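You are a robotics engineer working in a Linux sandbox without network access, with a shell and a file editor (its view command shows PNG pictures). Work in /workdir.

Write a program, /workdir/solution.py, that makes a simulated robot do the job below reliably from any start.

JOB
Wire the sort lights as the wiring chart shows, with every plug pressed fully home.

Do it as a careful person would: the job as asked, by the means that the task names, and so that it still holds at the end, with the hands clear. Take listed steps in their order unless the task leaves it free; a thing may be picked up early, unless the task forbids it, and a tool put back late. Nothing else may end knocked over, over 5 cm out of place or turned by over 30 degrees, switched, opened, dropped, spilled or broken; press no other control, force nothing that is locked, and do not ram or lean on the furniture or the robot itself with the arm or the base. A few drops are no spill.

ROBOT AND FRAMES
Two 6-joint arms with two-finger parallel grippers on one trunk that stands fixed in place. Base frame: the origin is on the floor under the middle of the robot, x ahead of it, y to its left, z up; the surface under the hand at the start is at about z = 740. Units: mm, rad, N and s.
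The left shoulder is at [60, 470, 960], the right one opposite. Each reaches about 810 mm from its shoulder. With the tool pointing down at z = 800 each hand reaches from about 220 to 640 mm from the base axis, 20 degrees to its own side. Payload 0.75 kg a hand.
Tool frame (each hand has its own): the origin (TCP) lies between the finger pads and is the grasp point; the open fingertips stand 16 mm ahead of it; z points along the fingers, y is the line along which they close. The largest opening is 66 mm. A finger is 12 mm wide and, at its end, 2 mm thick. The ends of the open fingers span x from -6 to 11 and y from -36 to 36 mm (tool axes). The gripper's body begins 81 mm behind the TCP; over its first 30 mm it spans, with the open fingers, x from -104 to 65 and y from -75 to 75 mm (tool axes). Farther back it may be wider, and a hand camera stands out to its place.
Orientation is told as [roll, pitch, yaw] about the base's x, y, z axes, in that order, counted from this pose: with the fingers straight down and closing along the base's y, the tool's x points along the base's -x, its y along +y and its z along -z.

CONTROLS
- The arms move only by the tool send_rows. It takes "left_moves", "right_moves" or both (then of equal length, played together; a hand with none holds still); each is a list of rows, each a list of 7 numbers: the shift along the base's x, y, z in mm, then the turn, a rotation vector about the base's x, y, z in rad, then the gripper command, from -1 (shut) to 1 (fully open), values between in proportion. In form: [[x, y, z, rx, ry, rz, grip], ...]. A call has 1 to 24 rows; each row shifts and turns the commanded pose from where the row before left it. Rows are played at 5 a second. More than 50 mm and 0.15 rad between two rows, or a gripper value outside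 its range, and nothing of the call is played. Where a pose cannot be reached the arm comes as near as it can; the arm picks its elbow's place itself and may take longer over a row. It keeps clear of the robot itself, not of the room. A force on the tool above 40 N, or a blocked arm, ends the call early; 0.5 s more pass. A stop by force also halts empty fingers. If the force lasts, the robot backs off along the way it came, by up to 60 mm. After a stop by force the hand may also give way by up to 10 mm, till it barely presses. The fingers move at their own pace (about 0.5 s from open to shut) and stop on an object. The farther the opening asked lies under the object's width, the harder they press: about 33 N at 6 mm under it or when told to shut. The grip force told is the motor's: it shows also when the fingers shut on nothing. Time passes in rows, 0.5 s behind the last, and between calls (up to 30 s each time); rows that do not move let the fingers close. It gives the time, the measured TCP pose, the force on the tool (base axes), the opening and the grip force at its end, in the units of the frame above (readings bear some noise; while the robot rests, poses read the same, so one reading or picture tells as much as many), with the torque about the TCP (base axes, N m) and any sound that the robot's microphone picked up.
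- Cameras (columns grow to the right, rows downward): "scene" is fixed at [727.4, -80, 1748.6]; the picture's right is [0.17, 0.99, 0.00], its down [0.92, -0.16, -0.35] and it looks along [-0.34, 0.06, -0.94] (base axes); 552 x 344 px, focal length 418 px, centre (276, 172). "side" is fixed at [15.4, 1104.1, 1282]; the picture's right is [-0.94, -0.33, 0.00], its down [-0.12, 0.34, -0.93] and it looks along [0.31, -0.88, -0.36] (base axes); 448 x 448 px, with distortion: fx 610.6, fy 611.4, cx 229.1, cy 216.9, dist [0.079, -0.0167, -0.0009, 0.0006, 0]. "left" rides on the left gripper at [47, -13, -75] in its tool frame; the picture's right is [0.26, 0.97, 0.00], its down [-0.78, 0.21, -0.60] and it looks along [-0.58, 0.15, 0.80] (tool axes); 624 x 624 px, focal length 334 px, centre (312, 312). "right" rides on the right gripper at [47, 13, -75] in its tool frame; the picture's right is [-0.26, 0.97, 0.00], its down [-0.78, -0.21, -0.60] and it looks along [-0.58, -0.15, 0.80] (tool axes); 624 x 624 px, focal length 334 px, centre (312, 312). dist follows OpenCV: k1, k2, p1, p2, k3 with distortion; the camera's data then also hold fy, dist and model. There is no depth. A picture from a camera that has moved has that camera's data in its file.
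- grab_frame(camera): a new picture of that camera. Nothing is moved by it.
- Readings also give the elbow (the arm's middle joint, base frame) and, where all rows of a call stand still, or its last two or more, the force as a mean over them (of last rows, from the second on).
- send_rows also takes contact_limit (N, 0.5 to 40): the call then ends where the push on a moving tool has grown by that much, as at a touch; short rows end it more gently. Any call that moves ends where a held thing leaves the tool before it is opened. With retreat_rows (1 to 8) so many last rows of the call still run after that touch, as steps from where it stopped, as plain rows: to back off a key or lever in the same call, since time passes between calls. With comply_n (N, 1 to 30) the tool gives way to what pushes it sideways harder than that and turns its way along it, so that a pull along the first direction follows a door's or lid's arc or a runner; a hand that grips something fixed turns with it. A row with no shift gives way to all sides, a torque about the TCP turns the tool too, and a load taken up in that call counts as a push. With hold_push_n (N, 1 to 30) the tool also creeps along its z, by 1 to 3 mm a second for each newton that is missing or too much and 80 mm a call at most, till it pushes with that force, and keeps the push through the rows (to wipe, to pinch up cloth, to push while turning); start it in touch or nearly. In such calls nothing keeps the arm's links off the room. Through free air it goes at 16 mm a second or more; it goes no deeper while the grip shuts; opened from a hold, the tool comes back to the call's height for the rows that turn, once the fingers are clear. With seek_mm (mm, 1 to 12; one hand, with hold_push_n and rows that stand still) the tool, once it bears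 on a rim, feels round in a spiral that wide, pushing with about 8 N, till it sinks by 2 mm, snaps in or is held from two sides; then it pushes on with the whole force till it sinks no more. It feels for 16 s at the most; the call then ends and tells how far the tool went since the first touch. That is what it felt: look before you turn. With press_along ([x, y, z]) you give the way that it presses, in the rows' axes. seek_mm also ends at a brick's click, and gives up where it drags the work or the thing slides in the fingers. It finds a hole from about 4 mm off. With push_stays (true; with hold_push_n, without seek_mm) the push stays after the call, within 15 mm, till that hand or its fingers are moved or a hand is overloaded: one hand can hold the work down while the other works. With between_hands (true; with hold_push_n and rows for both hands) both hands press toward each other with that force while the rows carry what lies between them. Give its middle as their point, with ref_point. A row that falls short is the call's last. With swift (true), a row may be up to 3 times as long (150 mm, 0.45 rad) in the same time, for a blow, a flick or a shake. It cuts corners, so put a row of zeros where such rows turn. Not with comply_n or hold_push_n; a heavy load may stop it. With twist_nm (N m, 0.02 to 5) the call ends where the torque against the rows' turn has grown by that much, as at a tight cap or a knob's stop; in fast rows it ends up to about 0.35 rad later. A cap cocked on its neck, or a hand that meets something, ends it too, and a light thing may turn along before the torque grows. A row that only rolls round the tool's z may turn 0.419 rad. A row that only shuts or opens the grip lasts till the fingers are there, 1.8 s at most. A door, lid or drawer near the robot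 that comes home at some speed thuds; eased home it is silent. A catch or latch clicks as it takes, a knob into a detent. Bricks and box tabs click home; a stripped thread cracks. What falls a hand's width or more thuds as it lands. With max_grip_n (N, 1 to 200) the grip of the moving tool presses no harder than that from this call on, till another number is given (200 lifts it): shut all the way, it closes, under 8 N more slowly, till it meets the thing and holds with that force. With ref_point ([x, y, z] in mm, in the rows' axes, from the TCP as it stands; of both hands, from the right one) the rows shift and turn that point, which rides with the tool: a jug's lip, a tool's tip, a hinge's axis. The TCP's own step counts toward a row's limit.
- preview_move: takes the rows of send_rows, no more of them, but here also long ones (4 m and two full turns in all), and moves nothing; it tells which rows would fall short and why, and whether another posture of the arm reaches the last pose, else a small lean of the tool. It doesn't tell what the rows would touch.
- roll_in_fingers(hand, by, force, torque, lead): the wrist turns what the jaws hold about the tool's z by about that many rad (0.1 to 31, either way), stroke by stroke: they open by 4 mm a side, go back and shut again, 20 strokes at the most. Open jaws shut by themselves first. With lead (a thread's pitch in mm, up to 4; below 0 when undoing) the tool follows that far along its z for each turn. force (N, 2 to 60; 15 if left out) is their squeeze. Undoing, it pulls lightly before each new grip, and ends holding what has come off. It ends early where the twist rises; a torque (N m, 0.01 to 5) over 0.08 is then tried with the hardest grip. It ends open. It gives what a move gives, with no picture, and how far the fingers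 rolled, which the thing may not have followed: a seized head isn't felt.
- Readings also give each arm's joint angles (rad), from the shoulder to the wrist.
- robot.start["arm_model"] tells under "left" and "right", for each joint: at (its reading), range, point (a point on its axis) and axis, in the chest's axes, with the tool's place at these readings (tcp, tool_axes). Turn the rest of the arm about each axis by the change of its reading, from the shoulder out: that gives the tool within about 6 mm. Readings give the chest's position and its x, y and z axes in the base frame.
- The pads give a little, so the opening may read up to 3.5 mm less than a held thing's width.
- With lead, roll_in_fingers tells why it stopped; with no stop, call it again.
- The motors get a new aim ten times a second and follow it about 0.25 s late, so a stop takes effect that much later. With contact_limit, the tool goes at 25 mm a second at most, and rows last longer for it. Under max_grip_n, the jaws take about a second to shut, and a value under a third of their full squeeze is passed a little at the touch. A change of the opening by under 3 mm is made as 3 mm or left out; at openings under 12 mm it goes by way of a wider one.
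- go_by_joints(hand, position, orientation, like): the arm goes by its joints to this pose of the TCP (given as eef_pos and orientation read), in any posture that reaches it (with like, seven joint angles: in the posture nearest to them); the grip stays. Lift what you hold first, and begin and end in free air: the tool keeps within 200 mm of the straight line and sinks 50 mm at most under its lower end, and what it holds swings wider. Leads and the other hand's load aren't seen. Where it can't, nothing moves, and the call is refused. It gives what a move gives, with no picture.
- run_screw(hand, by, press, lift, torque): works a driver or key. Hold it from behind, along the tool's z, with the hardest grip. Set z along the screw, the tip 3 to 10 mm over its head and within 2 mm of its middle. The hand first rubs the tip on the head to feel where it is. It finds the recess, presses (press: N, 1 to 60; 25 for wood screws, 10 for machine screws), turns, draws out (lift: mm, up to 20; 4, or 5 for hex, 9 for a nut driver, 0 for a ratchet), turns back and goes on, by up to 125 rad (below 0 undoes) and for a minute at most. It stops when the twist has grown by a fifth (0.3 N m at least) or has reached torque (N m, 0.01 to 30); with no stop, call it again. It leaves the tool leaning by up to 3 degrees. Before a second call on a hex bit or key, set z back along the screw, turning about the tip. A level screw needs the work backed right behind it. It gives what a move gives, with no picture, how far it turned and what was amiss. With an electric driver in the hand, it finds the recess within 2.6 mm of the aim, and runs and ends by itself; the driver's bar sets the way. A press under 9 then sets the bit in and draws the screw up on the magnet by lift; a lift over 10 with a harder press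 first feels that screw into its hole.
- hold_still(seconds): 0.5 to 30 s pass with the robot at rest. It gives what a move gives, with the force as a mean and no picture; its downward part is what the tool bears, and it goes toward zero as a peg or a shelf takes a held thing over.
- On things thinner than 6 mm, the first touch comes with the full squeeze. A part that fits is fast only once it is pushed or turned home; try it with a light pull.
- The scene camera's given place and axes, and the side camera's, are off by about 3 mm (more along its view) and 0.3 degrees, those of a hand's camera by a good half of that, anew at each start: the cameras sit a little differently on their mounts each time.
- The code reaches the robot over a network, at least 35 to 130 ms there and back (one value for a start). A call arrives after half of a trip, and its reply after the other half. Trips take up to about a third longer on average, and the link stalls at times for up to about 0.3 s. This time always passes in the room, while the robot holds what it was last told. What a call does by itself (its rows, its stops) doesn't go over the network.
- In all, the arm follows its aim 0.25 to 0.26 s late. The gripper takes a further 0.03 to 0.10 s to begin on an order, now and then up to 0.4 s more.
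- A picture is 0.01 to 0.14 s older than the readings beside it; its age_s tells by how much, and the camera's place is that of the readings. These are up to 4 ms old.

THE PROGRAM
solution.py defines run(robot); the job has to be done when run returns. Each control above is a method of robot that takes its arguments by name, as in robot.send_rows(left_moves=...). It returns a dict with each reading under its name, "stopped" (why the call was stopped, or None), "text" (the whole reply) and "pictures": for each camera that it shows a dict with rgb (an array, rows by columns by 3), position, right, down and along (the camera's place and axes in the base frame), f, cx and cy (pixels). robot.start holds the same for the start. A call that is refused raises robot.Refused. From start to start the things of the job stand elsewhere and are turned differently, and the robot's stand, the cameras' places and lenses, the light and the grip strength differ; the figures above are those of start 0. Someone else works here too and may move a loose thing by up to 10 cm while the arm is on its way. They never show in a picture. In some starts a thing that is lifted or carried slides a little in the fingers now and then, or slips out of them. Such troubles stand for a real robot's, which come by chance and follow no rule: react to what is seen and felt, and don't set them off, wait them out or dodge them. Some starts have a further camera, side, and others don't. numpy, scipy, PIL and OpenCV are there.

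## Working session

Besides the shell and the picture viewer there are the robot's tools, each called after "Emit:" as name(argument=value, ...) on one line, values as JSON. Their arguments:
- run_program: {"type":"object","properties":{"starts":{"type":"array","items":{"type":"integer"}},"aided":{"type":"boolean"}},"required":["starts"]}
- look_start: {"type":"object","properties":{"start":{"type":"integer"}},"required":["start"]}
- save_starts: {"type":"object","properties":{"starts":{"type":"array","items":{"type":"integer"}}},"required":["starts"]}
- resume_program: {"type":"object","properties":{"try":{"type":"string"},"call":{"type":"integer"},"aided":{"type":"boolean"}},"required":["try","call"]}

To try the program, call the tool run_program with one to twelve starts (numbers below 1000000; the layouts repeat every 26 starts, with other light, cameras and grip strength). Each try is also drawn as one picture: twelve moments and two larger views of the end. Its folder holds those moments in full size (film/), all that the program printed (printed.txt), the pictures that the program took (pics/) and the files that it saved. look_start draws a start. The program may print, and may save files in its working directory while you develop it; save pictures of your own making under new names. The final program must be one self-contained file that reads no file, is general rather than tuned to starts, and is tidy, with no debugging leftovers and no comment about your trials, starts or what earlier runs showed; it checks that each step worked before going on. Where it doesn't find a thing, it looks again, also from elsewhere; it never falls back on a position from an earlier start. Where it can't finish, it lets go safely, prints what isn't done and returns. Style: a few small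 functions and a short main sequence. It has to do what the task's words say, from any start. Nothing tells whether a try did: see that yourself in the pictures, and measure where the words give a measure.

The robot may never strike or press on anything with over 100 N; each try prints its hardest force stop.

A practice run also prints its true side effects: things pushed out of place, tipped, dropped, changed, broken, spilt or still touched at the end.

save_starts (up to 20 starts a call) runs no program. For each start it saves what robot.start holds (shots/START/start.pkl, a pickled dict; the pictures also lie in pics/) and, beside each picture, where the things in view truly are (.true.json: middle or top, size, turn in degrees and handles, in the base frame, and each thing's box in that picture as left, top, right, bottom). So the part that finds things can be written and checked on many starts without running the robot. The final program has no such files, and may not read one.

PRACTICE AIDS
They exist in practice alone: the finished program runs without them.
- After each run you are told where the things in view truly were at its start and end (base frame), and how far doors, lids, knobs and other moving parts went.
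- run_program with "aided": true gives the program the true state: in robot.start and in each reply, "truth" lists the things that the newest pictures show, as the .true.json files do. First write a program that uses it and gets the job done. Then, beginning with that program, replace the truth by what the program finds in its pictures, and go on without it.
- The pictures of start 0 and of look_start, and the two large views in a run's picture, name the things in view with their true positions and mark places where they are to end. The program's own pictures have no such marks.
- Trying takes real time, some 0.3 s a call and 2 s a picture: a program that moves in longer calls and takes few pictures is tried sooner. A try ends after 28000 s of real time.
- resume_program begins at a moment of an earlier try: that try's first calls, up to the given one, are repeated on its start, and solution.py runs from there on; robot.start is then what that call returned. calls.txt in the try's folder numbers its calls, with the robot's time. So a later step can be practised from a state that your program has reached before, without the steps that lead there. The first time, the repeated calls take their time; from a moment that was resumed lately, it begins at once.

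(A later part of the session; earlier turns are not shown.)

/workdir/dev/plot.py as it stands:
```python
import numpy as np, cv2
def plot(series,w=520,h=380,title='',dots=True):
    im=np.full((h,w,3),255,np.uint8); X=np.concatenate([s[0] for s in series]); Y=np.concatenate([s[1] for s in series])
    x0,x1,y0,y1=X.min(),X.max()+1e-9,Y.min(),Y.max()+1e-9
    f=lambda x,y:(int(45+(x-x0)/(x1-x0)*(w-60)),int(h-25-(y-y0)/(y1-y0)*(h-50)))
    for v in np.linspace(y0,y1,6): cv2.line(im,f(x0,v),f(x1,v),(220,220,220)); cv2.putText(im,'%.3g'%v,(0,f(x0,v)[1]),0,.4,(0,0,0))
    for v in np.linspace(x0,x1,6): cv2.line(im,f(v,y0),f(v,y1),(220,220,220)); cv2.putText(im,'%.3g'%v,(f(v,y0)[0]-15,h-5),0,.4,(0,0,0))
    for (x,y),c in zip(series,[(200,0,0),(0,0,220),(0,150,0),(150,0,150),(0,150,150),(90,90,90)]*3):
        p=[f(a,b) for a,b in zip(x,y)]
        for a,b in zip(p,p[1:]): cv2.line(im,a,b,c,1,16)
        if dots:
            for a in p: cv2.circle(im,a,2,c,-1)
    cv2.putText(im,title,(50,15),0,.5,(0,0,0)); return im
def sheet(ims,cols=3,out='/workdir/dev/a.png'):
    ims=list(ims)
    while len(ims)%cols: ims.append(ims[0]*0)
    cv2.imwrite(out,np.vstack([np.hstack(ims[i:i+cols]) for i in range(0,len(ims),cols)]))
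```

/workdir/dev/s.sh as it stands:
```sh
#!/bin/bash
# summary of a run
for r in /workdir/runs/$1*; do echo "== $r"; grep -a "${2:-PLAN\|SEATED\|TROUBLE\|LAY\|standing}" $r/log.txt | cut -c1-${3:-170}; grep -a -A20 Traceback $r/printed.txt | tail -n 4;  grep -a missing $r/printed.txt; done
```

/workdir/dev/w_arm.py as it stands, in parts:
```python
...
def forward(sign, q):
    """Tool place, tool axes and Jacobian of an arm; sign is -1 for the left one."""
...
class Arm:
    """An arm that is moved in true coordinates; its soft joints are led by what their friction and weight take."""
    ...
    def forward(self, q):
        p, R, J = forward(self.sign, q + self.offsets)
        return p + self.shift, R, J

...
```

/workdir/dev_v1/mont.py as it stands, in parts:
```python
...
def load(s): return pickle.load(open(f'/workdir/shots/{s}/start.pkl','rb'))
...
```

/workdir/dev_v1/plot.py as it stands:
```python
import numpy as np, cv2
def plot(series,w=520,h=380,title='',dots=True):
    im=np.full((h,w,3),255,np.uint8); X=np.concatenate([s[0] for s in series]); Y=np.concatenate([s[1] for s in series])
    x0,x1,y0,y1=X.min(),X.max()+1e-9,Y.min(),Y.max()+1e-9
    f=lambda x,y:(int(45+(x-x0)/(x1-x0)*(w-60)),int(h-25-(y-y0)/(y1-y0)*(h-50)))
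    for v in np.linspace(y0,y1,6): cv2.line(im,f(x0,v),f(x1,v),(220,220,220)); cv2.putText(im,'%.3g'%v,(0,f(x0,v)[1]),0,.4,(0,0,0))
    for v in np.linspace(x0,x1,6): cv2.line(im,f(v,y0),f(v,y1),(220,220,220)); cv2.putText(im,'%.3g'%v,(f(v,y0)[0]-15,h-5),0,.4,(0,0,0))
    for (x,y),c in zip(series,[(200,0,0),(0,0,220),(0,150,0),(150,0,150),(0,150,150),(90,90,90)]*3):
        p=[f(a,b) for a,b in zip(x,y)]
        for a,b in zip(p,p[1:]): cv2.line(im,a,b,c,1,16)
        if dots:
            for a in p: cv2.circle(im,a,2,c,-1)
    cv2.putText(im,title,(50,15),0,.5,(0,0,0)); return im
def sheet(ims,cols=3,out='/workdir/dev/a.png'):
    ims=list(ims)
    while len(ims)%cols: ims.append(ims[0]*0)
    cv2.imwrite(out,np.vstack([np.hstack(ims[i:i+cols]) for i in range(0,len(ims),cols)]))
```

View /workdir/dev/a.png

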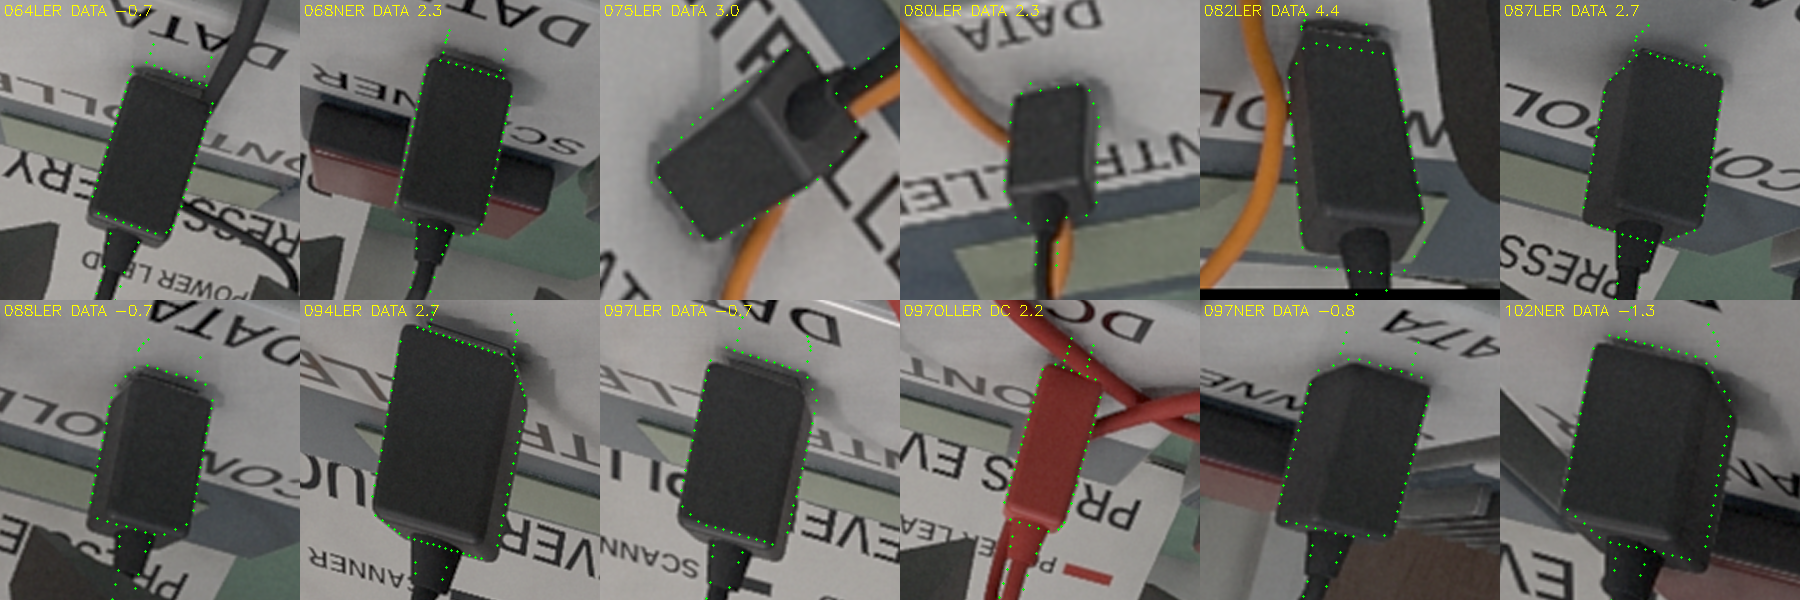

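```bash
cd /workdir && sed -n '/SEATED C OUT/,/SEATED D IN/p' runs/022_start5/log.txt | grep -av "settle\|probe\|follow\|  row\|CHECK\|back" | cut -c1-190 | head -70; python3 dev/k.py -c 5 -s 360 022_start5 14-33
```

```text
SEATED C OUT 154.10
jump right [466.0 -72.7 882.4] [0.75 0.45 1.81 1.13 0.03 -1.40] [0.001 0.001 0.001 0.034 0.001 -0.040] 156.30
jump right [425.5 -74.3 899.7] [0.74 0.43 1.59 0.35 0.68 -1.42] [0.001 -0.003 0.006 0.001 -0.002 0.002] 157.90
jump right [385.0 -75.8 917.1] [1.04 0.58 1.26 -0.42 1.33 -1.44] [-0.001 -0.003 0.007 0.004 -0.003 -0.004] 159.50
KEEP 19 look
look [429.2 -98.9 740.0] 0.92 ('l', 445, -153, 180, 1.35)
  merits (np.float64(1.0), 0)
jump right [404.2 9.0 917.1] [1.06 0.75 0.96 -0.37 1.24 -1.95] [-0.000 -0.001 0.007 0.003 0.001 -0.004] 163.10
KEEP 20 look
look [454.1 11.1 740.0] 0.90 ('l', 437, 47, 0, 1.3) ('l', 443, -154, 170, 1.3) ('l', 433, -4, 0, 1.29) ('l', 455, 206, -10, 1.13) ('s', 478, 136, -20, 1.2) ('s', 455, 89, -20, 1.14)
  merits (np.float64(-4.5), -1) (np.float64(1.0), 0) (np.float64(-4.5), -1) (np.float64(-2.5), 0)
jump right [427.4 -166.8 917.1] [0.85 0.56 1.30 -0.38 1.45 -1.13] [0.002 0.003 -0.002 -0.002 0.000 -0.002] 165.20
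KEEP 21 look
look [454.1 -208.9 740.0] 0.94 ('l', 442, -150, 180, 1.26) ('l', 431, -8, -10, 1.19)
  merits (np.float64(3.0), 1) (np.float64(-4.5), -1)
  lying 0.00 0.74 [442.4 -151.2 745.1] [-175.0 0.2 -14.7]
  lying 0.35 0.76 [443.0 -151.5 748.1] [-176.6 13.7 -13.8]
PLAN ['D IN'] right 68 [443.0 -151.5 748.1] [-176.6 13.7 -13.8] 0.76 0.00 [0.64 0.87 1.23 0.12 1.17 0.57]
jump right [457.2 -150.7 852.4] [0.64 0.74 1.13 0.11 1.39 0.59] [-0.000 0.003 -0.003 -0.001 0.005 -0.001] 167.80
  lying 0.00 0.42 [443.1 -152.0 748.8] [-176.2 15.6 1.9]
  lying 0.35 0.50 [443.0 -153.5 752.8] [-174.2 18.8 3.4]
KEEP 22 near
near 0.50 [443.0 -153.5 752.8] [-174.2 18.8 3.4] was [443.0 -151.5 748.1] [-176.6 13.7 -13.8]
picked 12.90 32.40 [18.2 0.4 15.4] 67.90
TROUBLE holding this hand cannot bring the plug to its socket as it holds it 12.90
TROUBLE this hand cannot bring the plug to its socket as it holds it
jump right [388.7 -119.8 918.3] [0.82 0.42 1.46 0.00 1.18 0.33] [0.000 -0.001 -0.003 -0.004 0.004 0.002] 176.60
KEEP 23 look
look [429.0 -98.9 740.0] 0.96 ('l', 444, -153, 180, 1.28)
  merits (np.float64(3.0), 1)
  lying 0.00 0.63 [448.2 -154.4 745.6] [-176.7 -4.2 11.7]
  lying 0.35 0.64 [449.0 -154.5 744.1] [-177.0 -3.9 10.9]
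PLAN ['D IN'] right 92 [449.0 -154.5 744.1] [-177.0 -3.9 10.9] 0.64 0.00 [0.66 0.83 1.33 0.05 1.01 0.62]
jump right [456.9 -154.1 847.1] [0.65 0.67 1.27 0.05 1.22 0.62] [-0.000 -0.004 0.007 -0.000 0.001 -0.006] 179.30
  lying 0.00 0.38 [444.5 -154.5 746.8] [-176.7 1.6 2.4]
  lying 0.35 0.36 [443.2 -153.9 753.3] [-173.4 26.2 2.5]
KEEP 24 near
near 0.38 [444.5 -154.5 746.8] [-176.7 1.6 2.4] was [449.0 -154.5 744.1] [-177.0 -3.9 10.9]
TROUBLE the plug is not where it was seen
jump right [388.6 -119.8 918.3] [0.82 0.42 1.46 0.00 1.18 0.33] [-0.002 0.003 -0.007 0.001 0.009 -0.001] 183.80
KEEP 25 look
look [428.9 -98.9 740.0] 0.94 ('l', 444, -153, 180, 1.27)
  merits (np.float64(3.0), 1)
  lying 0.00 0.66 [447.9 -154.5 745.6] [-176.7 -4.6 12.1]
  lying 0.35 0.62 [448.0 -154.6 745.3] [-176.3 -2.9 11.3]
PLAN ['D IN'] right 92 [447.9 -154.5 745.6] [-176.7 -4.6 12.1] 0.66 0.00 [0.65 0.83 1.32 0.06 1.03 0.61]
jump right [456.5 -154.0 848.6] [0.65 0.68 1.26 0.06 1.24 0.61] [0.001 -0.002 0.007 0.000 -0.000 -0.006] 186.50
  lying 0.00 0.35 [444.0 -154.7 748.8] [-177.2 -7.0 3.0]
  lying 0.35 0.62 [442.7 -153.7 755.0] [-173.7 22.1 11.9]
KEEP 26 near
near 0.62 [442.7 -153.7 755.0] [-173.7 22.1 11.9] was [447.9 -154.5 745.6] [-176.7 -4.6 12.1]
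TROUBLE the plug is not where it was seen
jump right [388.6 -119.8 918.3] [0.82 0.42 1.46 0.00 1.18 0.33] [-0.000 -0.001 -0.001 -0.002 0.005 -0.003] 191.00
KEEP 27 look
look [428.9 -98.9 740.0] 0.96 ('l', 446, -153, 180, 1.27)
  merits (np.float64(3.0), 1)
  lying 0.00 0.62 [447.8 -154.5 745.9] [-176.6 -5.4 11.5]
  lying 0.35 0.62 [446.9 -154.3 748.3] [-176.4 -4.0 12.8]
PLAN ['D IN'] right 92 [446.9 -154.3 748.3] [-176.4 -4.0 12.8] 0.62 0.00 [0.66 0.82 1.33 0.06 1.02 0.61]
jump right [454.9 -153.8 851.3] [0.66 0.66 1.28 0.05 1.23 0.62] [0.002 -0.003 0.007 -0.001 0.000 -0.005] 193.70
  lying 0.00 0.42 [443.6 -154.5 748.3] [-176.2 0.5 4.0]
  lying 0.35 0.38 [442.8 -154.2 754.1] [-173.4 25.7 7.9]
KEEP 28 near
near 0.42 [443.6 -154.5 748.3] [-176.2 0.5 4.0] was [446.9 -154.3 748.3] [-176.4 -4.0 12.8]
TROUBLE the plug is not where it was seen
jump right [388.5 -119.8 918.3] [0.82 0.42 1.46 0.00 1.18 0.33] [-0.002 0.003 -0.008 0.001 0.009 0.000] 198.20
KEEP 29 look
look [428.8 -98.9 740.0] 0.94 ('l', 446, -153, 180, 1.27)
  merits (np.float64(3.0), 1)
  lying 0.00 0.63 [448.2 -154.8 744.3] [-176.5 -1.8 11.7]
```

View /workdir/dev/a.png

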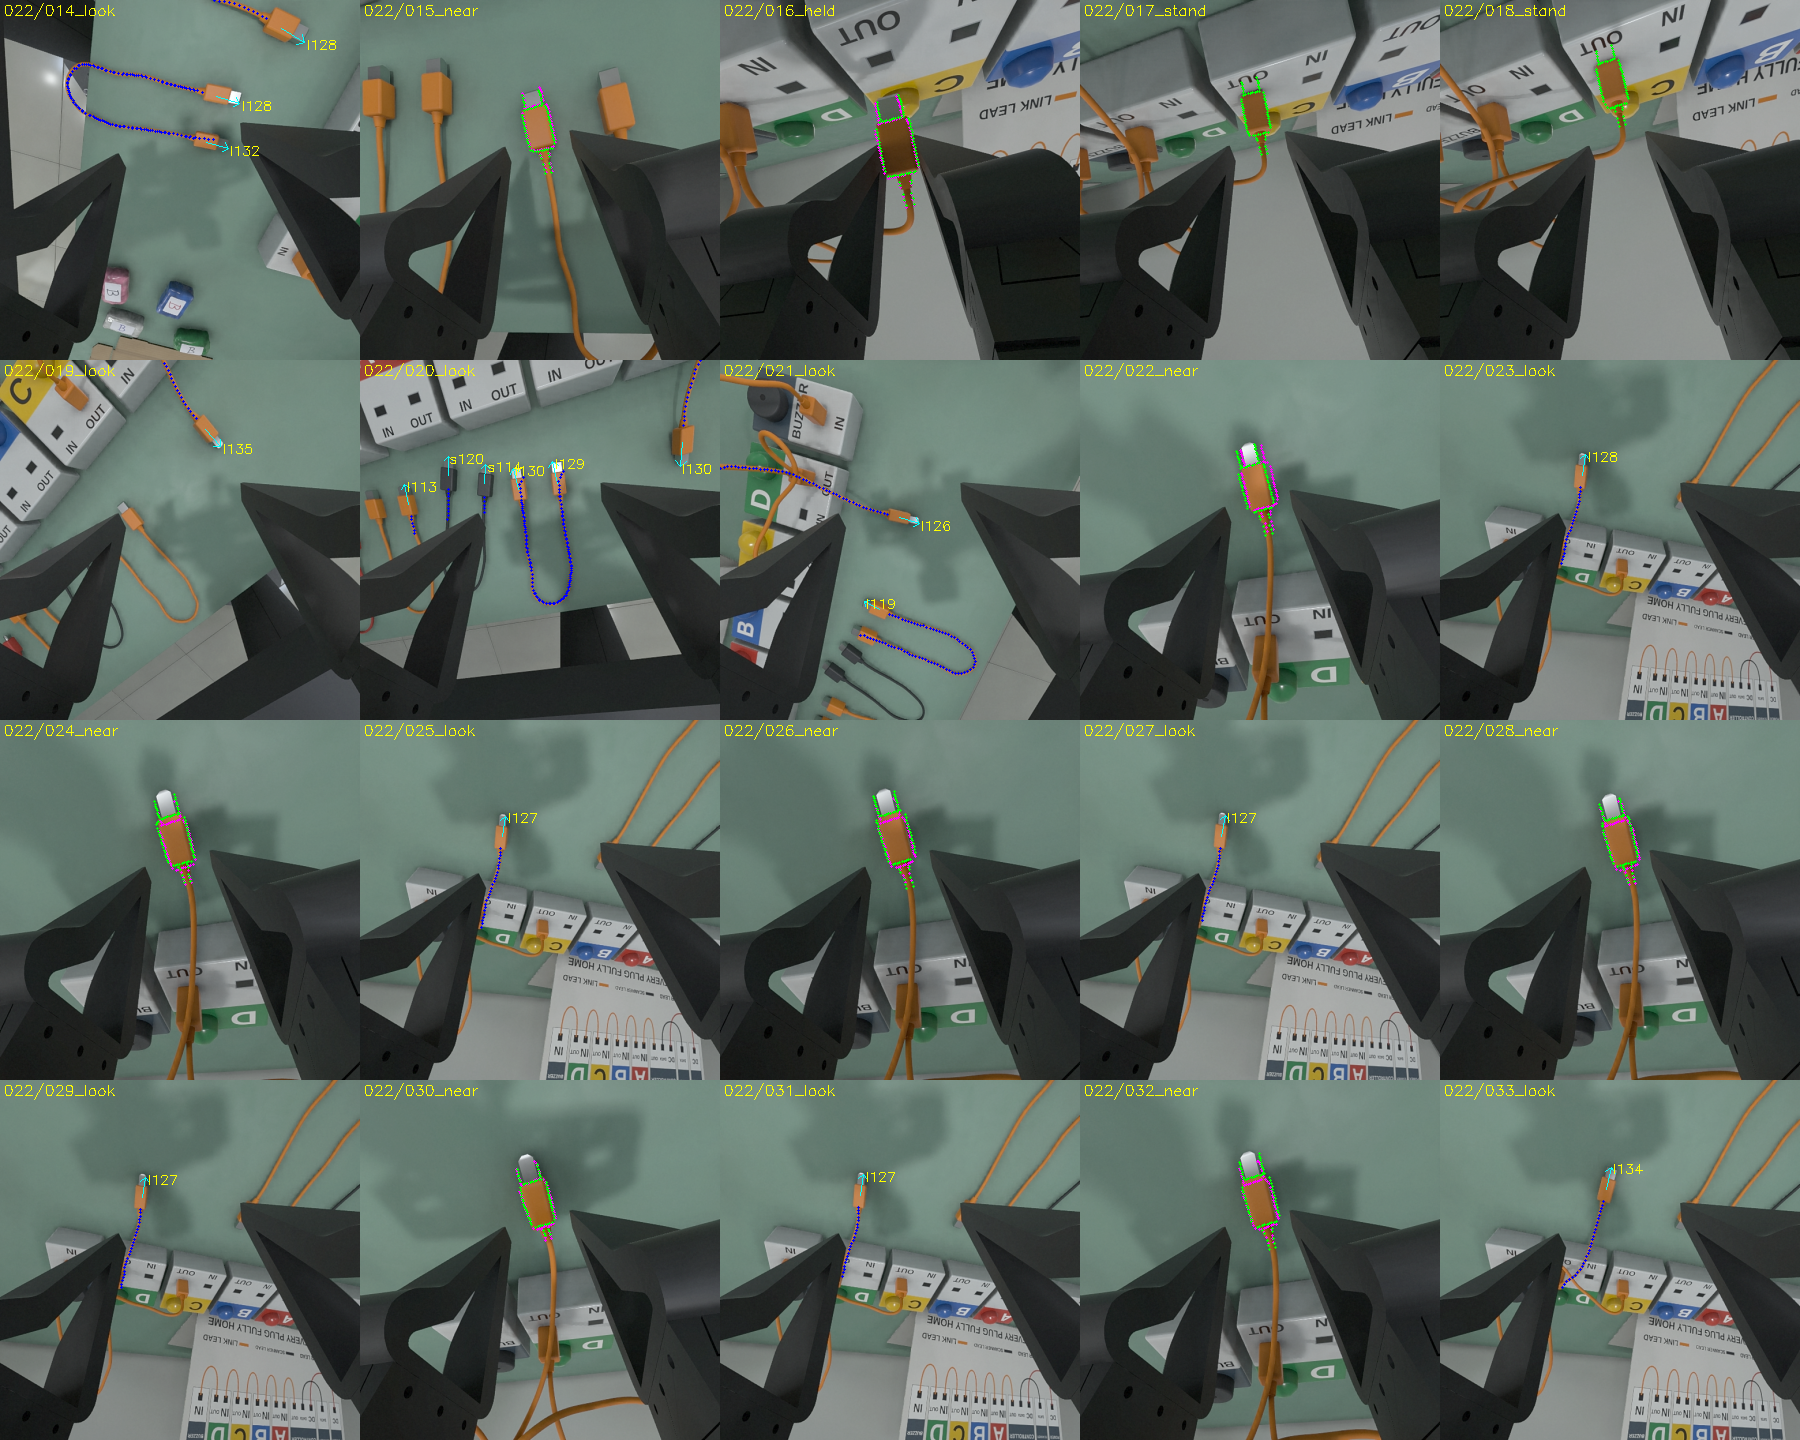

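```bash
cd /workdir && for s in 0 1 2 5; do echo "== $s"; grep -a -B4 "TROUBLE.*no way there" runs/022_start$s/log.txt | grep -av "^TROUBLE it\|settle" | cut -c1-150 | head -24; done
```

```text
== 0
follow right 3 [458.5 -409.1 764.5] [0.16 0.53 1.89 -0.02 0.69 0.16] [-0.000 -0.003 0.001 0.001 0.000 -0.001] 97.50
picked 15.80 33.00 [18.7 -0.3 17.0] 68.10
CARRY D OUT 0 None
follow right 3 [458.6 -408.7 825.4] [0.16 0.39 1.87 -0.02 0.85 0.16] [-0.000 -0.005 -0.004 0.002 0.003 -0.000] 99.60
TROUBLE holding it found no way there; nothing moved 15.80
LAY DOWN [414.7 -347.5 749.0] [180.0 -0.0 0.0]
jump right [459.5 -408.2 888.3] [0.16 0.27 1.80 -0.02 1.03 0.16] [-0.000 -0.006 0.002 0.000 -0.000 -0.003] 100.70
follow right 4 [424.5 -347.5 805.8] [0.28 0.60 1.62 0.09 1.27 0.21] [-0.002 -0.006 -0.003 0.001 0.008 0.001] 102.10
follow right 5 [424.5 -347.5 760.8] [0.28 0.70 1.63 0.09 1.17 0.20] [-0.002 -0.001 -0.005 0.003 0.007 -0.002] 103.70
--
follow right 3 [440.7 -362.9 764.6] [0.25 0.55 1.85 0.07 0.79 0.72] [-0.001 -0.001 0.000 -0.001 0.006 -0.000] 130.80
picked 16.00 32.30 [17.7 1.5 17.6] 63.82
CARRY D OUT 0 None
follow right 3 [441.5 -363.7 824.4] [0.25 0.41 1.83 0.07 0.94 0.73] [0.001 -0.005 0.002 -0.001 0.004 -0.002] 133.10
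TROUBLE holding it found no way there; nothing moved 16.00
LAY DOWN [414.6 -437.2 749.0] [180.0 -0.0 0.0]
jump right [441.9 -364.1 886.4] [0.25 0.30 1.77 0.06 1.12 0.74] [0.000 -0.004 -0.001 0.001 0.004 -0.003] 134.20
follow right 6 [424.3 -437.2 805.0] [0.08 0.61 1.64 0.01 1.33 0.04] [0.001 -0.001 -0.004 0.001 0.004 -0.001] 136.00
follow right 5 [424.3 -437.2 760.0] [0.08 0.71 1.64 0.02 1.23 0.04] [-0.001 -0.004 -0.001 -0.004 0.002 -0.004] 137.60
== 1
follow right 7 [381.8 -341.6 1000.0] [0.84 -0.17 2.24 -1.04 1.10 -1.25] [0.004 -0.019 0.002 0.006 0.003 0.003] 29.20
follow right 21 [272.0 -365.5 1030.0] [1.08 -0.81 2.57 -0.89 1.08 1.44] [-0.010 -0.029 -0.000 0.008 -0.005 -0.011] 34.00
follow right 4 [254.5 -365.5 980.0] [0.86 -0.72 2.54 -0.47 1.00 1.09] [-0.001 -0.013 0.001 -0.001 -0.001 -0.006] 35.40
follow right 5 [376.5 -375.5 940.0] [0.42 -0.28 2.39 -0.40 0.56 0.75] [0.003 -0.004 -0.000 0.003 0.006 -0.002] 37.00
TROUBLE holding it found no way there; nothing moved 15.80
--
follow right 2 [272.0 -352.1 980.0] [0.93 -0.66 2.56 -0.66 0.93 -1.86] [0.009 -0.010 -0.002 0.001 0.011 0.007] 49.30
follow right 3 [332.4 -352.1 940.0] [0.67 -0.41 2.55 -0.76 0.59 -1.87] [0.004 -0.011 -0.000 0.003 0.006 0.001] 50.50
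follow right 11 [372.8 -352.1 806.4] [0.56 0.19 2.59 -2.13 0.41 -0.48] [0.002 -0.011 -0.007 0.019 -0.006 -0.021] 53.30
follow right 5 [372.8 -352.1 761.4] [0.56 0.39 2.57 -2.42 0.53 -0.16] [0.002 -0.012 -0.004 0.008 -0.004 -0.004] 54.80
--
  lying 0.35 0.81 [321.6 -113.1 747.5] [32.0 0.6 -2.6]
PLAN ['B OUT', 'C IN'] right 52 [321.6 -113.1 747.5] [32.0 0.6 -2.7] 0.82 0.00 [1.09 0.54 2.19 -2.06 0.38 -0.57]
jump right [286.4 -135.1 839.1] [1.14 0.22 2.29 -1.41 0.36 -1.21] [-0.000 -0.011 -0.002 0.012 0.006 -0.010] 272.90
follow right 4 [295.7 -129.3 785.8] [1.12 0.41 2.27 -1.88 0.37 -0.73] [0.017 -0.136 0.025 0.294 -0.005 -0.298] 274.00
== 2
== 5
picked 15.90 32.20 [16.4 -1.4 17.2] 63.60
CARRY CONTROLLER OUT 0 None
follow left 3 [418.8 203.7 819.3] [0.57 0.59 1.55 0.16 1.11 0.76] [-0.005 0.004 -0.005 -0.002 0.008 -0.009] 661.10
jump left [461.5 218.2 852.4] [0.47 0.35 1.90 0.44 0.50 0.30] [-0.001 0.003 -0.004 -0.005 0.011 0.002] 662.60
TROUBLE holding it found no way there; nothing moved 15.90
LAY DOWN [416.3 242.5 749.0] [180.0 -0.0 0.0]
jump left [458.2 222.4 911.9] [0.47 0.24 1.84 0.34 0.67 0.41] [-0.001 -0.002 0.002 0.004 -0.000 -0.004] 663.60
follow left 6 [424.6 242.5 805.1] [0.47 0.75 1.37 0.19 1.41 0.35] [-0.000 -0.012 0.006 -0.004 -0.002 0.001] 665.50
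follow left 5 [424.6 242.5 760.1] [0.47 0.84 1.37 0.19 1.32 0.34] [-0.000 -0.005 0.005 0.002 -0.005 -0.003] 667.10
--
picked 15.90 32.10 [16.4 -0.9 20.0] 55.96
CARRY CONTROLLER OUT 0 None
follow left 3 [426.7 240.6 821.7] [0.50 0.61 1.53 0.13 1.21 0.43] [-0.000 0.006 -0.001 -0.002 -0.001 -0.004] 686.70
jump left [469.0 241.7 855.1] [0.39 0.35 1.89 0.52 0.57 -0.03] [0.002 -0.000 -0.002 -0.011 0.010 0.004] 688.20
TROUBLE holding it found no way there; nothing moved 15.90
--
picked 15.90 31.50 [19.9 1.3 18.4] 68.17
CARRY CONTROLLER OUT 0 None
follow left 3 [478.4 232.6 832.5] [0.58 0.53 1.60 -0.18 0.88 0.97] [-0.000 0.005 -0.004 0.003 0.006 -0.003] 703.20
jump left [500.9 236.3 862.7] [0.47 0.34 1.93 0.21 0.27 0.44] [0.001 -0.000 0.001 -0.006 0.008 0.006] 704.70
TROUBLE holding it found no way there; nothing moved 15.90
LAY DOWN [416.2 242.6 749.0] [180.0 -0.0 0.0]
jump left [494.9 239.3 921.9] [0.47 0.22 1.88 0.13 0.45 0.53] [0.000 -0.002 0.003 0.001 0.001 -0.002] 705.70
follow left 7 [427.5 242.6 806.7] [0.48 0.70 1.43 0.16 1.32 0.37] [-0.001 -0.002 0.001 0.003 -0.003 -0.001] 708.00
```

```bash
cd /workdir && dev/s.sh 022_start0 'PLAN\|picked\|TROUBLE\|LAY\|SEATED' 110 | grep -v "^TROUBLE holding" | sed 's/ \[[-0-9. ]*$//' ; dev/s.sh 022_start2 'PLAN\|picked\|TROUBLE\|LAY\|SEATED' 110 | grep -v "^TROUBLE holding"| sed 's/ \[[-0-9. ]*$//'
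```

```text
== /workdir/runs/022_start0
PLAN ['D OUT', 'BUZZER IN'] right 56 [463.7 -321.2 747.9] [-6.4 -2.4 -2.9] 0.79 0.00
picked 15.80 33.10 [13.4 1.5 21.4] 55.79
SEATED BUZZER IN 86.60
PLAN ['D OUT'] right 68 [455.0 -408.9 752.2] [178.4 18.3 -3.6] 0.85 0.00 [0.16 0.57 1.81 -0.00 0.80 0.15]
picked 15.80 33.00 [18.7 -0.3 17.0] 68.10
LAY DOWN [414.7 -347.5 749.0] [180.0 -0.0 0.0]
TROUBLE it found no way there; nothing moved
PLAN ['D OUT'] right 56 [429.2 -355.0 751.9] [148.4 16.1 -5.7] 0.82 0.00 [0.19 0.64 1.73 0.23 1.01 0.56]
picked 18.30 32.90 [16.1 0.6 20.5] 55.95
TROUBLE the fingers do not hold the plug
PLAN ['D OUT'] right 64 [436.0 -359.9 752.5] [148.6 17.4 -6.2] 0.86 0.00 [0.23 0.58 1.81 0.12 0.84 0.66]
picked 16.00 32.30 [17.7 1.5 17.6] 63.82
LAY DOWN [414.6 -437.2 749.0] [180.0 -0.0 0.0]
TROUBLE it found no way there; nothing moved
PLAN ['D OUT'] right 64 [432.1 -436.0 747.9] [-169.2 4.8 0.8] 0.86 0.00 [0.12 0.70 1.63 -0.05 1.15 -0.08]
picked 15.80 32.80 [19.3 0.3 19.4] 64.29
SEATED D OUT 174.40
PLAN ['C OUT', 'D IN'] right 56 [448.2 -243.9 747.9] [-18.1 -3.4 2.7] 0.84 0.00
picked 15.80 33.20 [14.7 0.9 21.2] 55.79
SEATED C OUT 227.50
PLAN ['D IN'] right 64 [457.3 -185.2 751.0] [-176.1 14.6 4.6] 0.78 0.00 [0.58 0.88 1.20 0.08 1.21 0.45]
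picked 15.80 32.90 [17.9 -1.2 18.0] 63.98
SEATED D IN 261.60
PLAN ['B OUT', 'C IN'] right 52 [371.9 -95.9 747.6] [20.1 1.5 -1.3] 0.87 0.00 [1.06 0.62 1.96 1.65 -0.41 2.04]
picked 15.80 33.10 [14.3 1.8 23.2] 52.15
SEATED B OUT 304.20
PLAN ['C IN'] right 56 [452.8 -171.9 753.8] [-179.5 22.1 -1.4] 0.79 0.00 [0.60 0.89 1.18 0.10 1.23 0.52]
picked 15.80 33.30 [16.0 1.1 19.4] 55.54
SEATED C IN 336.90
PLAN ['A OUT', 'B IN'] right 52 [422.7 86.8 747.2] [11.1 -1.0 -2.3] 0.79 0.00 [1.17 1.18 0.77 2.40 -0.92 1.33]
TROUBLE no straight way
PLAN ['A OUT', 'B IN'] right 48 [422.1 88.2 747.9] [11.1 1.1 3.6] 0.82 0.00 [1.18 1.18 0.78 2.35 -0.91 1.37]
picked 16.00 33.30 [16.7 1.2 23.1] 48.15
SEATED A OUT 395.00
PLAN ['B IN'] right 64 [370.7 -168.7 747.7] [-164.3 2.3 1.1] 0.81 0.00 [0.70 0.87 1.30 0.15 1.33 0.33]
picked 15.80 32.50 [18.1 -0.6 16.0] 63.89
SEATED B IN 432.30
PLAN ['SCANNER DATA', 'CONTROLLER DATA'] left 56 [419.3 11.9 747.1] [9.6 1.7 -1.0] 0.83 0.00
picked 16.80 32.60 [17.7 -1.2 22.9] 56.09
SEATED CONTROLLER DATA 478.50
PLAN ['SCANNER DATA'] left 68 [406.7 47.5 748.2] [-179.2 6.0 2.9] 0.84 0.00 [0.82 1.15 0.68 0.16 1.47 0.76]
TROUBLE no straight way
PLAN ['SCANNER DATA'] left 72 [406.7 47.3 748.1] [-179.2 4.2 5.0] 0.84 0.00 [0.83 1.11 0.75 0.14 1.41 0.77]
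TROUBLE no straight way
PLAN ['SCANNER DATA'] left 68 [406.4 47.0 748.6] [-179.0 6.3 5.4] 0.81 0.00 [0.82 1.14 0.70 0.16 1.46 0.77]
TROUBLE no straight way
PLAN ['SCANNER DATA'] left 68 [407.0 47.0 748.3] [-179.0 5.6 5.2] 0.85 0.00 [0.81 1.16 0.67 0.17 1.48 0.77]
TROUBLE no straight way
PLAN ['SCANNER DATA'] left 64 [400.8 47.3 749.5] [-179.8 9.8 -3.8] 0.56 0.00 [0.82 1.13 0.73 0.16 1.46 0.75]
picked 16.90 33.30 [18.8 -2.0 15.6] 64.06
SEATED SCANNER DATA 582.50
PLAN ['CONTROLLER OUT', 'A IN'] left 56 [395.8 300.7 747.3] [-5.9 -0.8 2.9] 0.86 0.00
picked 15.80 32.60 [15.4 -0.4 18.6] 55.91
SEATED A IN 623.90
PLAN ['CONTROLLER OUT'] left 72 [358.8 8.8 748.9] [164.8 4.8 9.5] 0.75 0.00 [0.95 1.17 0.64 0.10 1.49 0.63]
picked 12.70 32.70 [18.3 -0.8 14.6] 71.84
LAY DOWN [411.9 100.1 749.0] [-140.0 -0.0 0.0]
TROUBLE this hand cannot bring the plug to its socket as it holds it
PLAN ['CONTROLLER OUT'] left 72 [403.9 87.5 748.1] [141.4 3.4 2.1] 0.82 0.00 [0.84 1.06 0.86 -0.00 1.44 0.12]
picked 16.20 33.00 [18.0 -0.2 11.1] 71.50
LAY DOWN [411.8 100.3 749.0] [-140.0 -0.0 0.0]
TROUBLE the plug does not find the socket CONTROLLER OUT
PLAN ['CONTROLLER OUT'] left 72 [419.9 104.6 744.6] [174.3 0.7 -3.6] 0.90 0.00 [0.73 1.05 0.91 0.13 1.40 0.55]
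picked 16.00 32.70 [19.5 -0.7 14.2] 71.78
SEATED CONTROLLER OUT 804.30
PLAN ['POWER DC', 'CONTROLLER DC'] left 52 [433.9 209.7 747.7] [-9.2 3.5 4.6] 0.74 0.00
picked 11.80 33.00 [14.4 -0.7 22.5] 51.92
SEATED CONTROLLER DC 845.80
PLAN ['POWER DC'] left 76 [424.1 284.1 749.1] [177.6 9.3 4.9] 0.63 0.00 [0.47 0.61 1.77 0.00 0.81 0.36]
picked 11.80 32.60 [18.9 0.4 13.4] 75.93
SEATED POWER DC 883.40
missing []
== /workdir/runs/022_start2
PLAN ['D OUT', 'BUZZER IN'] right 52 [442.6 -330.3 747.0] [30.3 0.8 -2.2] 0.84 0.00
TROUBLE stopped in row 1 (right hand): the force on the tool passed its limit at 54 N (the readings are from a
PLAN ['D OUT', 'BUZZER IN'] right 60 [440.6 -322.0 748.1] [31.3 -4.0 2.5] 0.87 0.00
TROUBLE stopped in row 1 (right hand): the force on the tool passed its limit at 42 N (the readings are from a
PLAN ['D OUT', 'BUZZER IN'] right 52 [438.4 -316.7 747.7] [33.2 -2.0 2.0] 0.84 0.00
TROUBLE stopped in row 1 (right hand): the force on the tool passed its limit at 50 N (the readings are from a
PLAN ['D OUT', 'BUZZER IN'] right 60 [437.1 -312.7 747.7] [34.7 -2.5 1.7] 0.90 0.00
TROUBLE stopped in row 1 (right hand): the force on the tool passed its limit at 59 N (the readings are from a
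PLAN ['D OUT', 'BUZZER IN'] right 60 [435.9 -308.0 747.9] [36.0 -3.6 1.2] 0.85 0.00
TROUBLE stopped in row 1 (right hand): the force on the tool passed its limit at 54 N (the readings are from a
PLAN ['D OUT', 'BUZZER IN'] right 52 [434.5 -304.6 747.8] [37.4 -3.8 0.5] 0.82 0.12
TROUBLE stopped in row 1 (right hand): the force on the tool passed its limit at 52 N (the readings are from a
PLAN ['D OUT', 'BUZZER IN'] right 52 [433.5 -301.4 747.2] [38.0 -0.4 1.5] 0.87 0.32
picked 15.90 33.20 [-0.4 -3.5 27.4] 49.49
SEATED D OUT 202.40
PLAN ['BUZZER IN'] right 60 [424.7 -343.7 749.6] [-177.3 12.1 0.5] 0.84 0.00 [0.30 0.68 1.64 0.06 1.16 0.24]
picked 15.90 33.10 [17.9 -1.1 19.7] 59.95
SEATED BUZZER IN 240.60
PLAN ['C OUT', 'D IN'] right 60 [428.9 -162.0 748.6] [35.3 -2.9 1.0] 0.80 0.00
picked 15.90 33.20 [14.5 -0.4 20.3] 59.76
SEATED C OUT 300.20
PLAN ['D IN'] right 68 [413.4 -169.0 747.4] [-141.8 2.8 -0.4] 0.83 0.00 [0.71 0.94 1.13 -0.01 1.45 0.07]
picked 15.90 33.20 [18.5 -0.8 15.1] 67.85
SEATED D IN 331.20
PLAN ['B OUT', 'C IN'] right 60 [470.1 -99.5 746.8] [16.6 1.8 2.8] 0.76 0.00 [0.84 0.75 1.60 -0.64 0.48 -2.04]
picked 15.90 33.10 [17.3 0.4 19.7] 60.07
SEATED B OUT 369.20
PLAN ['C IN'] right 92 [470.0 -27.1 750.0] [-176.1 11.6 -13.4] 0.85 0.00 [0.88 1.06 0.84 -0.22 1.12 0.93]
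picked 16.00 33.00 [18.5 1.2 7.4] 91.77
LAY DOWN [421.6 -121.2 749.0] [180.0 -0.0 0.0]
TROUBLE this hand cannot bring the plug to its socket as it holds it
PLAN ['C IN'] right 60 [442.5 -109.5 752.0] [-141.5 18.8 3.0] 0.83 0.00 [0.75 1.05 0.86 -0.01 1.47 0.11]
picked 15.90 32.40 [16.8 1.3 21.6] 59.92
SEATED C IN 417.50
PLAN ['A OUT', 'B IN'] left 56 [479.5 125.7 747.9] [6.4 -1.3 4.1] 0.82 0.00 [0.91 0.77 1.59 -0.99 0.63 -1.35]
picked 15.90 33.20 [16.4 -0.8 20.1] 56.05
SEATED A OUT 457.10
PLAN ['B IN'] right 64 [377.6 -102.2 748.3] [-166.1 5.3 -2.7] 0.73 0.00 [0.78 0.99 1.03 0.16 1.48 0.52]
picked 15.90 32.60 [18.6 2.0 17.9] 64.07
SEATED B IN 489.60
PLAN ['SCANNER DATA', 'CONTROLLER DATA'] left 56 [447.9 34.6 746.2] [14.6 1.3 -2.3] 0.86 0.00
picked 16.80 33.20 [16.7 -0.1 21.8] 56.08
SEATED CONTROLLER DATA 538.50
PLAN ['SCANNER DATA'] left 56 [395.6 89.0 749.3] [-171.6 13.9 -1.3] 0.78 0.00 [0.76 0.98 1.04 0.24 1.34 0.84]
picked 16.90 33.20 [18.8 -2.8 19.8] 55.85
SEATED SCANNER DATA 574.00
PLAN ['CONTROLLER OUT', 'A IN'] left 56 [371.1 278.3 747.2] [-5.4 -0.9 2.4] 0.88 0.02
picked 15.90 33.20 [13.5 -2.8 21.2] 55.62
SEATED A IN 611.50
PLAN ['CONTROLLER OUT'] left 68 [371.4 48.9 749.3] [165.5 4.8 12.3] 0.81 0.00 [0.88 1.09 0.81 0.13 1.48 0.62]
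picked 12.70 32.80 [19.0 -0.3 15.7] 67.97
TROUBLE this hand cannot bring the plug to its socket as it holds it
PLAN ['CONTROLLER OUT'] left 68 [370.5 49.1 749.1] [165.6 4.2 11.6] 0.77 0.00 [0.88 1.10 0.80 0.14 1.49 0.62]
picked 12.70 33.10 [17.6 -0.8 15.7] 67.87
TROUBLE this hand cannot bring the plug to its socket as it holds it
PLAN ['CONTROLLER OUT'] left 60 [369.6 51.9 747.6] [165.6 9.6 -9.5] 0.68 0.00 [0.87 1.13 0.75 0.16 1.55 0.62]
TROUBLE the plug is not where it was seen
PLAN ['CONTROLLER OUT'] left 60 [369.6 51.9 747.3] [165.7 9.2 -9.7] 0.69 0.00 [0.87 1.14 0.74 0.16 1.56 0.62]
TROUBLE the plug is not where it was seen
PLAN ['CONTROLLER OUT'] left 68 [370.2 51.5 749.3] [164.3 5.2 10.7] 0.85 0.00 [0.89 1.07 0.85 0.12 1.45 0.60]
picked 12.70 32.90 [17.6 -0.6 16.1] 67.76
TROUBLE this hand cannot bring the plug to its socket as it holds it
PLAN ['CONTROLLER OUT'] left 68 [370.7 53.4 749.1] [162.2 5.1 9.9] 0.89 0.00 [0.89 1.07 0.84 0.11 1.46 0.57]
picked 12.70 32.70 [17.4 -1.6 13.9] 67.63
TROUBLE this hand cannot bring the plug to its socket as it holds it
PLAN ['CONTROLLER OUT'] left 68 [371.3 54.6 748.7] [161.9 3.5 11.0] 0.80 0.00 [0.88 1.10 0.80 0.12 1.51 0.56]
picked 12.70 33.60 [18.3 -0.9 15.0] 67.89
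TROUBLE this hand cannot bring the plug to its socket as it holds it
PLAN ['CONTROLLER OUT'] left 60 [371.8 57.6 748.2] [161.8 10.6 8.2] 0.72 0.00 [0.87 1.11 0.79 0.13 1.52 0.55]
picked 12.70 32.60 [16.4 -1.7 20.1] 59.69
TROUBLE the plug sits badly in the fingers
PLAN ['POWER DC', 'CONTROLLER DC'] left 56 [451.5 218.2 746.3] [19.4 0.8 -2.6] 0.74 0.00
picked 11.80 33.20 [14.2 -1.1 22.4] 55.92
SEATED CONTROLLER DC 884.90
PLAN ['POWER DC'] left 60 [392.5 235.4 749.5] [164.9 12.0 5.0] 0.69 0.00 [0.59 0.73 1.55 0.06 1.14 0.30]
picked 11.80 33.20 [16.1 -0.7 19.4] 60.09
SEATED POWER DC 918.10
missing ['CONTROLLER OUT']
```

```bash
cd /workdir && ls runs/022_start0/check | head -8; grep -a -n "refus\|nothing" runs/022_start0/calls.txt | head; sed -n '70,92p' runs/022_start0/calls.txt; cat > dev/after.py <<'E'
import numpy as np
old=Arm.jump
def jump(self,q):
    try:
        old(self,q)
    except Trouble as t:
        if 'no way' not in str(t): raise
        LOG('REFUSED',self.q,q,self.forward(q)[0],str(t))
        q0=self.q.copy()
        for name,target in [('q5+.1',q+[0,0,0,0,.1,0]),('q5+.02',q+[0,0,0,0,.02,0]),('q5-.02',q+[0,0,0,0,-.02,0]),('q5-.1',q+[0,0,0,0,-.1,0]),('q5-.25',q+[0,0,0,0,-.25,0]),('q4+.2',q+[0,0,0,.2,0,-.2]),('same',q)]:
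            try:
                old(self,target); LOG('OK',name,self.q-target)
                try: old(self,q); LOG('  from there OK',self.q-q)
                except Trouble as t: LOG('  from there NO')
                old(self,q0)
            except Trouble as t: LOG('NO',name,str(t))
        raise SystemExit
Arm.jump=jump
E
```

```text
0012_step.pkl
0028_hover.pkl
0042_back.pkl
0059_back.pkl
0078_step.pkl
0098_step.pkl
0110_step.pkl
0130_step.pkl
70 78.2 s send_rows
71 79.2 s send_rows
72 80.2 s send_rows
73 81.1 s send_rows
74 82.1 s send_rows
75 83.3 s send_rows
76 84.4 s send_rows
77 85.4 s send_rows
78 86.6 s send_rows
79 88.2 s go_by_joints
80 89.7 s go_by_joints
81 90.6 s send_rows
82 90.7 s grab_frame
83 92.6 s go_by_joints
84 93.8 s send_rows
85 93.8 s grab_frame
86 95.5 s send_rows
87 96.3 s send_rows
88 97.5 s send_rows
89 98.4 s send_rows
90 99.6 s send_rows
91 100.7 s go_by_joints
92 102.1 s send_rows
```

```bash
cd /workdir && echo "022_start0 78" > dev/resume.txt
```

```text
(no output)
```

Emit:
resume_program(try="022_start0", call=78)

```text
start 0: the program ran to its end; ended at 113 s after 34 calls; force stops 0; side effects: light lead6 b is still touched; picture: runs/023_start0/film.png
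truly, at the start (base frame, mm): power lead middle [345.0, 251.0, 743.0]; power plug middle [450.0, 263.0, 746.0], turned -98.0 degrees; power plug middle [443.0, 211.0, 746.0], turned -98.0 degrees; scanner lead middle [327.0, -27.0, 743.0]; scanner plug middle [425.0, 13.0, 746.0], turned -82.0 degrees; scanner plug middle [432.0, -39.0, 746.0], turned -82.0 degrees; link lead middle [302.0, 339.0, 743.0]; link plug middle [408.0, 353.0, 747.0], turned -96.0 degrees; link plug middle [403.0, 302.0, 747.0], turned -96.0 degrees; link lead middle [323.0, 94.0, 743.0]; link plug middle [420.0, 139.0, 747.0], turned -79.0 degrees; link plug middle [430.0, 88.0, 747.0], turned -79.0 degrees; link lead middle [288.0, -156.0, 745.0]; link plug middle [379.0, -95.0, 747.0], turned -70.0 degrees; link plug middle [395.0, -153.0, 750.0], turned -72.0 degrees; link lead middle [366.0, -184.0, 743.0]
truly, at the end (base frame, mm): power lead middle [345.0, 251.0, 743.0]; power plug middle [450.0, 263.0, 746.0], turned -98.0 degrees; power plug middle [443.0, 211.0, 746.0], turned -98.0 degrees; scanner lead middle [327.0, -27.0, 743.0]; scanner plug middle [425.0, 13.0, 746.0], turned -82.0 degrees; scanner plug middle [432.0, -39.0, 746.0], turned -82.0 degrees; link lead middle [302.0, 339.0, 743.0]; link plug middle [408.0, 353.0, 747.0], turned -96.0 degrees; link plug middle [403.0, 302.0, 747.0], turned -96.0 degrees; link lead middle [323.0, 94.0, 743.0]; link plug middle [420.0, 139.0, 747.0], turned -79.0 degrees; link plug middle [430.0, 88.0, 747.0], turned -79.0 degrees; link lead middle [288.0, -156.0, 745.0]; link plug middle [379.0, -95.0, 747.0], turned -70.0 degrees; link plug middle [395.0, -153.0, 750.0], turned -72.0 degrees; link lead middle [366.0,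 -184.0, 743.0]
```

```bash
cd /workdir; sed -n '/picked/,$p' runs/023_start0/log.txt | cut -c1-170; ls runs/023_start0/ runs/023_start0/pics | head -20
```

```text
picked 15.80 33.20 [19.0 -0.5 17.4] 68.02
CARRY D OUT 0 None
follow right 3 [457.9 -408.0 828.1] [0.17 0.36 1.91 -0.03 0.78 0.17] [0.000 -0.006 -0.005 0.004 0.008 -0.004] 99.40
REFUSED [0.17 0.35 1.91 -0.03 0.79 0.16] [0.27 0.22 2.21 0.32 -0.08 -0.09] [503.5 -358.9 867.7] it found no way there; nothing moved
jump right [488.1 -356.1 855.3] [0.27 0.22 2.21 0.32 0.02 -0.09] [-0.000 -0.008 0.001 -0.137 0.005 0.133] 101.20
OK q5+.1 [-0.000 -0.008 0.001 -0.137 0.005 0.133]
jump right [503.5 -358.9 867.7] [0.27 0.22 2.21 0.32 -0.08 -0.09] [0.004 -0.004 0.001 -0.020 0.009 0.018] 102.10
  from there OK [0.004 -0.004 0.001 -0.020 0.009 0.018]
NO q5+.1 it found no way there; nothing moved
jump right [500.6 -358.3 865.1] [0.27 0.22 2.21 0.32 -0.06 -0.09] [0.002 -0.002 0.001 0.016 0.001 -0.017] 102.90
OK q5+.02 [0.002 -0.002 0.001 0.016 0.001 -0.017]
jump right [503.5 -358.9 867.7] [0.27 0.22 2.21 0.32 -0.08 -0.09] [0.002 -0.002 -0.003 0.063 0.009 -0.066] 103.70
  from there OK [0.002 -0.002 -0.003 0.063 0.009 -0.066]
NO q5+.02 it found no way there; nothing moved
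jump right [506.5 -359.5 870.3] [0.27 0.22 2.21 0.32 -0.10 -0.09] [-0.001 -0.002 -0.001 -0.052 0.012 0.051] 104.60
OK q5-.02 [-0.001 -0.002 -0.001 -0.052 0.012 0.051]
jump right [503.5 -358.9 867.7] [0.27 0.22 2.21 0.32 -0.08 -0.09] [-0.001 -0.001 0.004 -0.041 -0.003 0.042] 105.40
  from there OK [-0.001 -0.001 0.004 -0.041 -0.003 0.042]
NO q5-.02 it found no way there; nothing moved
jump right [517.6 -362.0 881.5] [0.27 0.22 2.21 0.32 -0.18 -0.09] [-0.000 -0.002 -0.001 0.006 0.011 -0.005] 106.30
OK q5-.1 [-0.000 -0.002 -0.001 0.006 0.011 -0.005]
jump right [503.5 -358.9 867.7] [0.27 0.22 2.21 0.32 -0.08 -0.09] [-0.000 -0.001 0.003 0.037 -0.000 -0.040] 107.20
  from there OK [-0.000 -0.001 0.003 0.037 -0.000 -0.040]
NO q5-.1 it found no way there; nothing moved
jump right [535.8 -367.2 904.7] [0.27 0.22 2.21 0.32 -0.33 -0.09] [0.002 -0.002 -0.001 -0.012 0.015 0.006] 108.30
OK q5-.25 [0.002 -0.002 -0.001 -0.012 0.015 0.006]
jump right [503.5 -358.9 867.7] [0.27 0.22 2.21 0.32 -0.08 -0.09] [-0.000 -0.001 0.001 0.013 0.007 -0.015] 109.40
  from there OK [-0.000 -0.001 0.001 0.013 0.007 -0.015]
NO q5-.25 it found no way there; nothing moved
jump right [503.3 -361.2 867.0] [0.27 0.22 2.21 0.52 -0.08 -0.29] [0.002 -0.001 0.001 -0.054 -0.000 0.050] 110.50
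OK q4+.2 [0.002 -0.001 0.001 -0.054 -0.000 0.050]
jump right [503.5 -358.9 867.7] [0.27 0.22 2.21 0.32 -0.08 -0.09] [-0.000 -0.001 -0.001 0.030 0.013 -0.029] 111.50
  from there OK [-0.000 -0.001 -0.001 0.030 0.013 -0.029]
NO q4+.2 it found no way there; nothing moved
jump right [503.5 -358.9 867.7] [0.27 0.22 2.21 0.32 -0.08 -0.09] [-0.000 -0.001 0.003 -0.020 0.002 0.016] 112.30
OK same [-0.000 -0.001 0.003 -0.020 0.002 0.016]
jump right [503.5 -358.9 867.7] [0.27 0.22 2.21 0.32 -0.08 -0.09] [-0.000 -0.001 -0.001 -0.012 0.004 0.009] 113.10
  from there OK [-0.000 -0.001 -0.001 -0.012 0.004 0.009]
NO same it found no way there; nothing moved
runs/023_start0/:
calls.txt
check
film
film.png
keep
log.txt
pics
printed.txt
solution.py

runs/023_start0/pics:
098_right.json
098_right.png
102_right.json
102_right.png
```

```bash
cd /workdir && rm dev/after.py; python3 - <<'E'
import cv2,numpy as np
a=cv2.imread('start0/pics/000_scene.png'); b=cv2.imread('start0/pics/000_side.png'); print(a.shape,b.shape)
import pickle
s=pickle.load(open('shots/0/start.pkl','rb'))['pictures']
g=lambda im:(255*(im[:,:,::-1]/255.)**.5).astype(np.uint8)
a=cv2.resize(g(s['scene']['rgb']),None,fx=2,fy=2,interpolation=cv2.INTER_CUBIC); b=cv2.resize(g(s['side']['rgb']),None,fx=1.5,fy=1.5,interpolation=cv2.INTER_CUBIC)
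for im,n,k in((a,'scene',2),(b,'side',1.5)):
    c=s[n]; A=np.c_[c['right'],c['down'],c['along']]
    def P(p):
        l=(np.array(p)-c['position'])@A; return tuple((k*(np.array([c['cx'],c['cy']])+c['f']*l[:2]/l[2])).astype(int))
    for x,col in((100,(0,255,0)),(150,(0,255,255)),(200,(0,0,255))):
        for y in range(-600,601,50): cv2.circle(im,P([x,y,833]),2,col,-1)
o=np.zeros((688,1104+672,3),np.uint8); o[:,:1104]=a; o[:672,1104:]=b; cv2.imwrite('dev/a.png',o)
E
```

```text
(344, 552, 3) (448, 448, 3)
```

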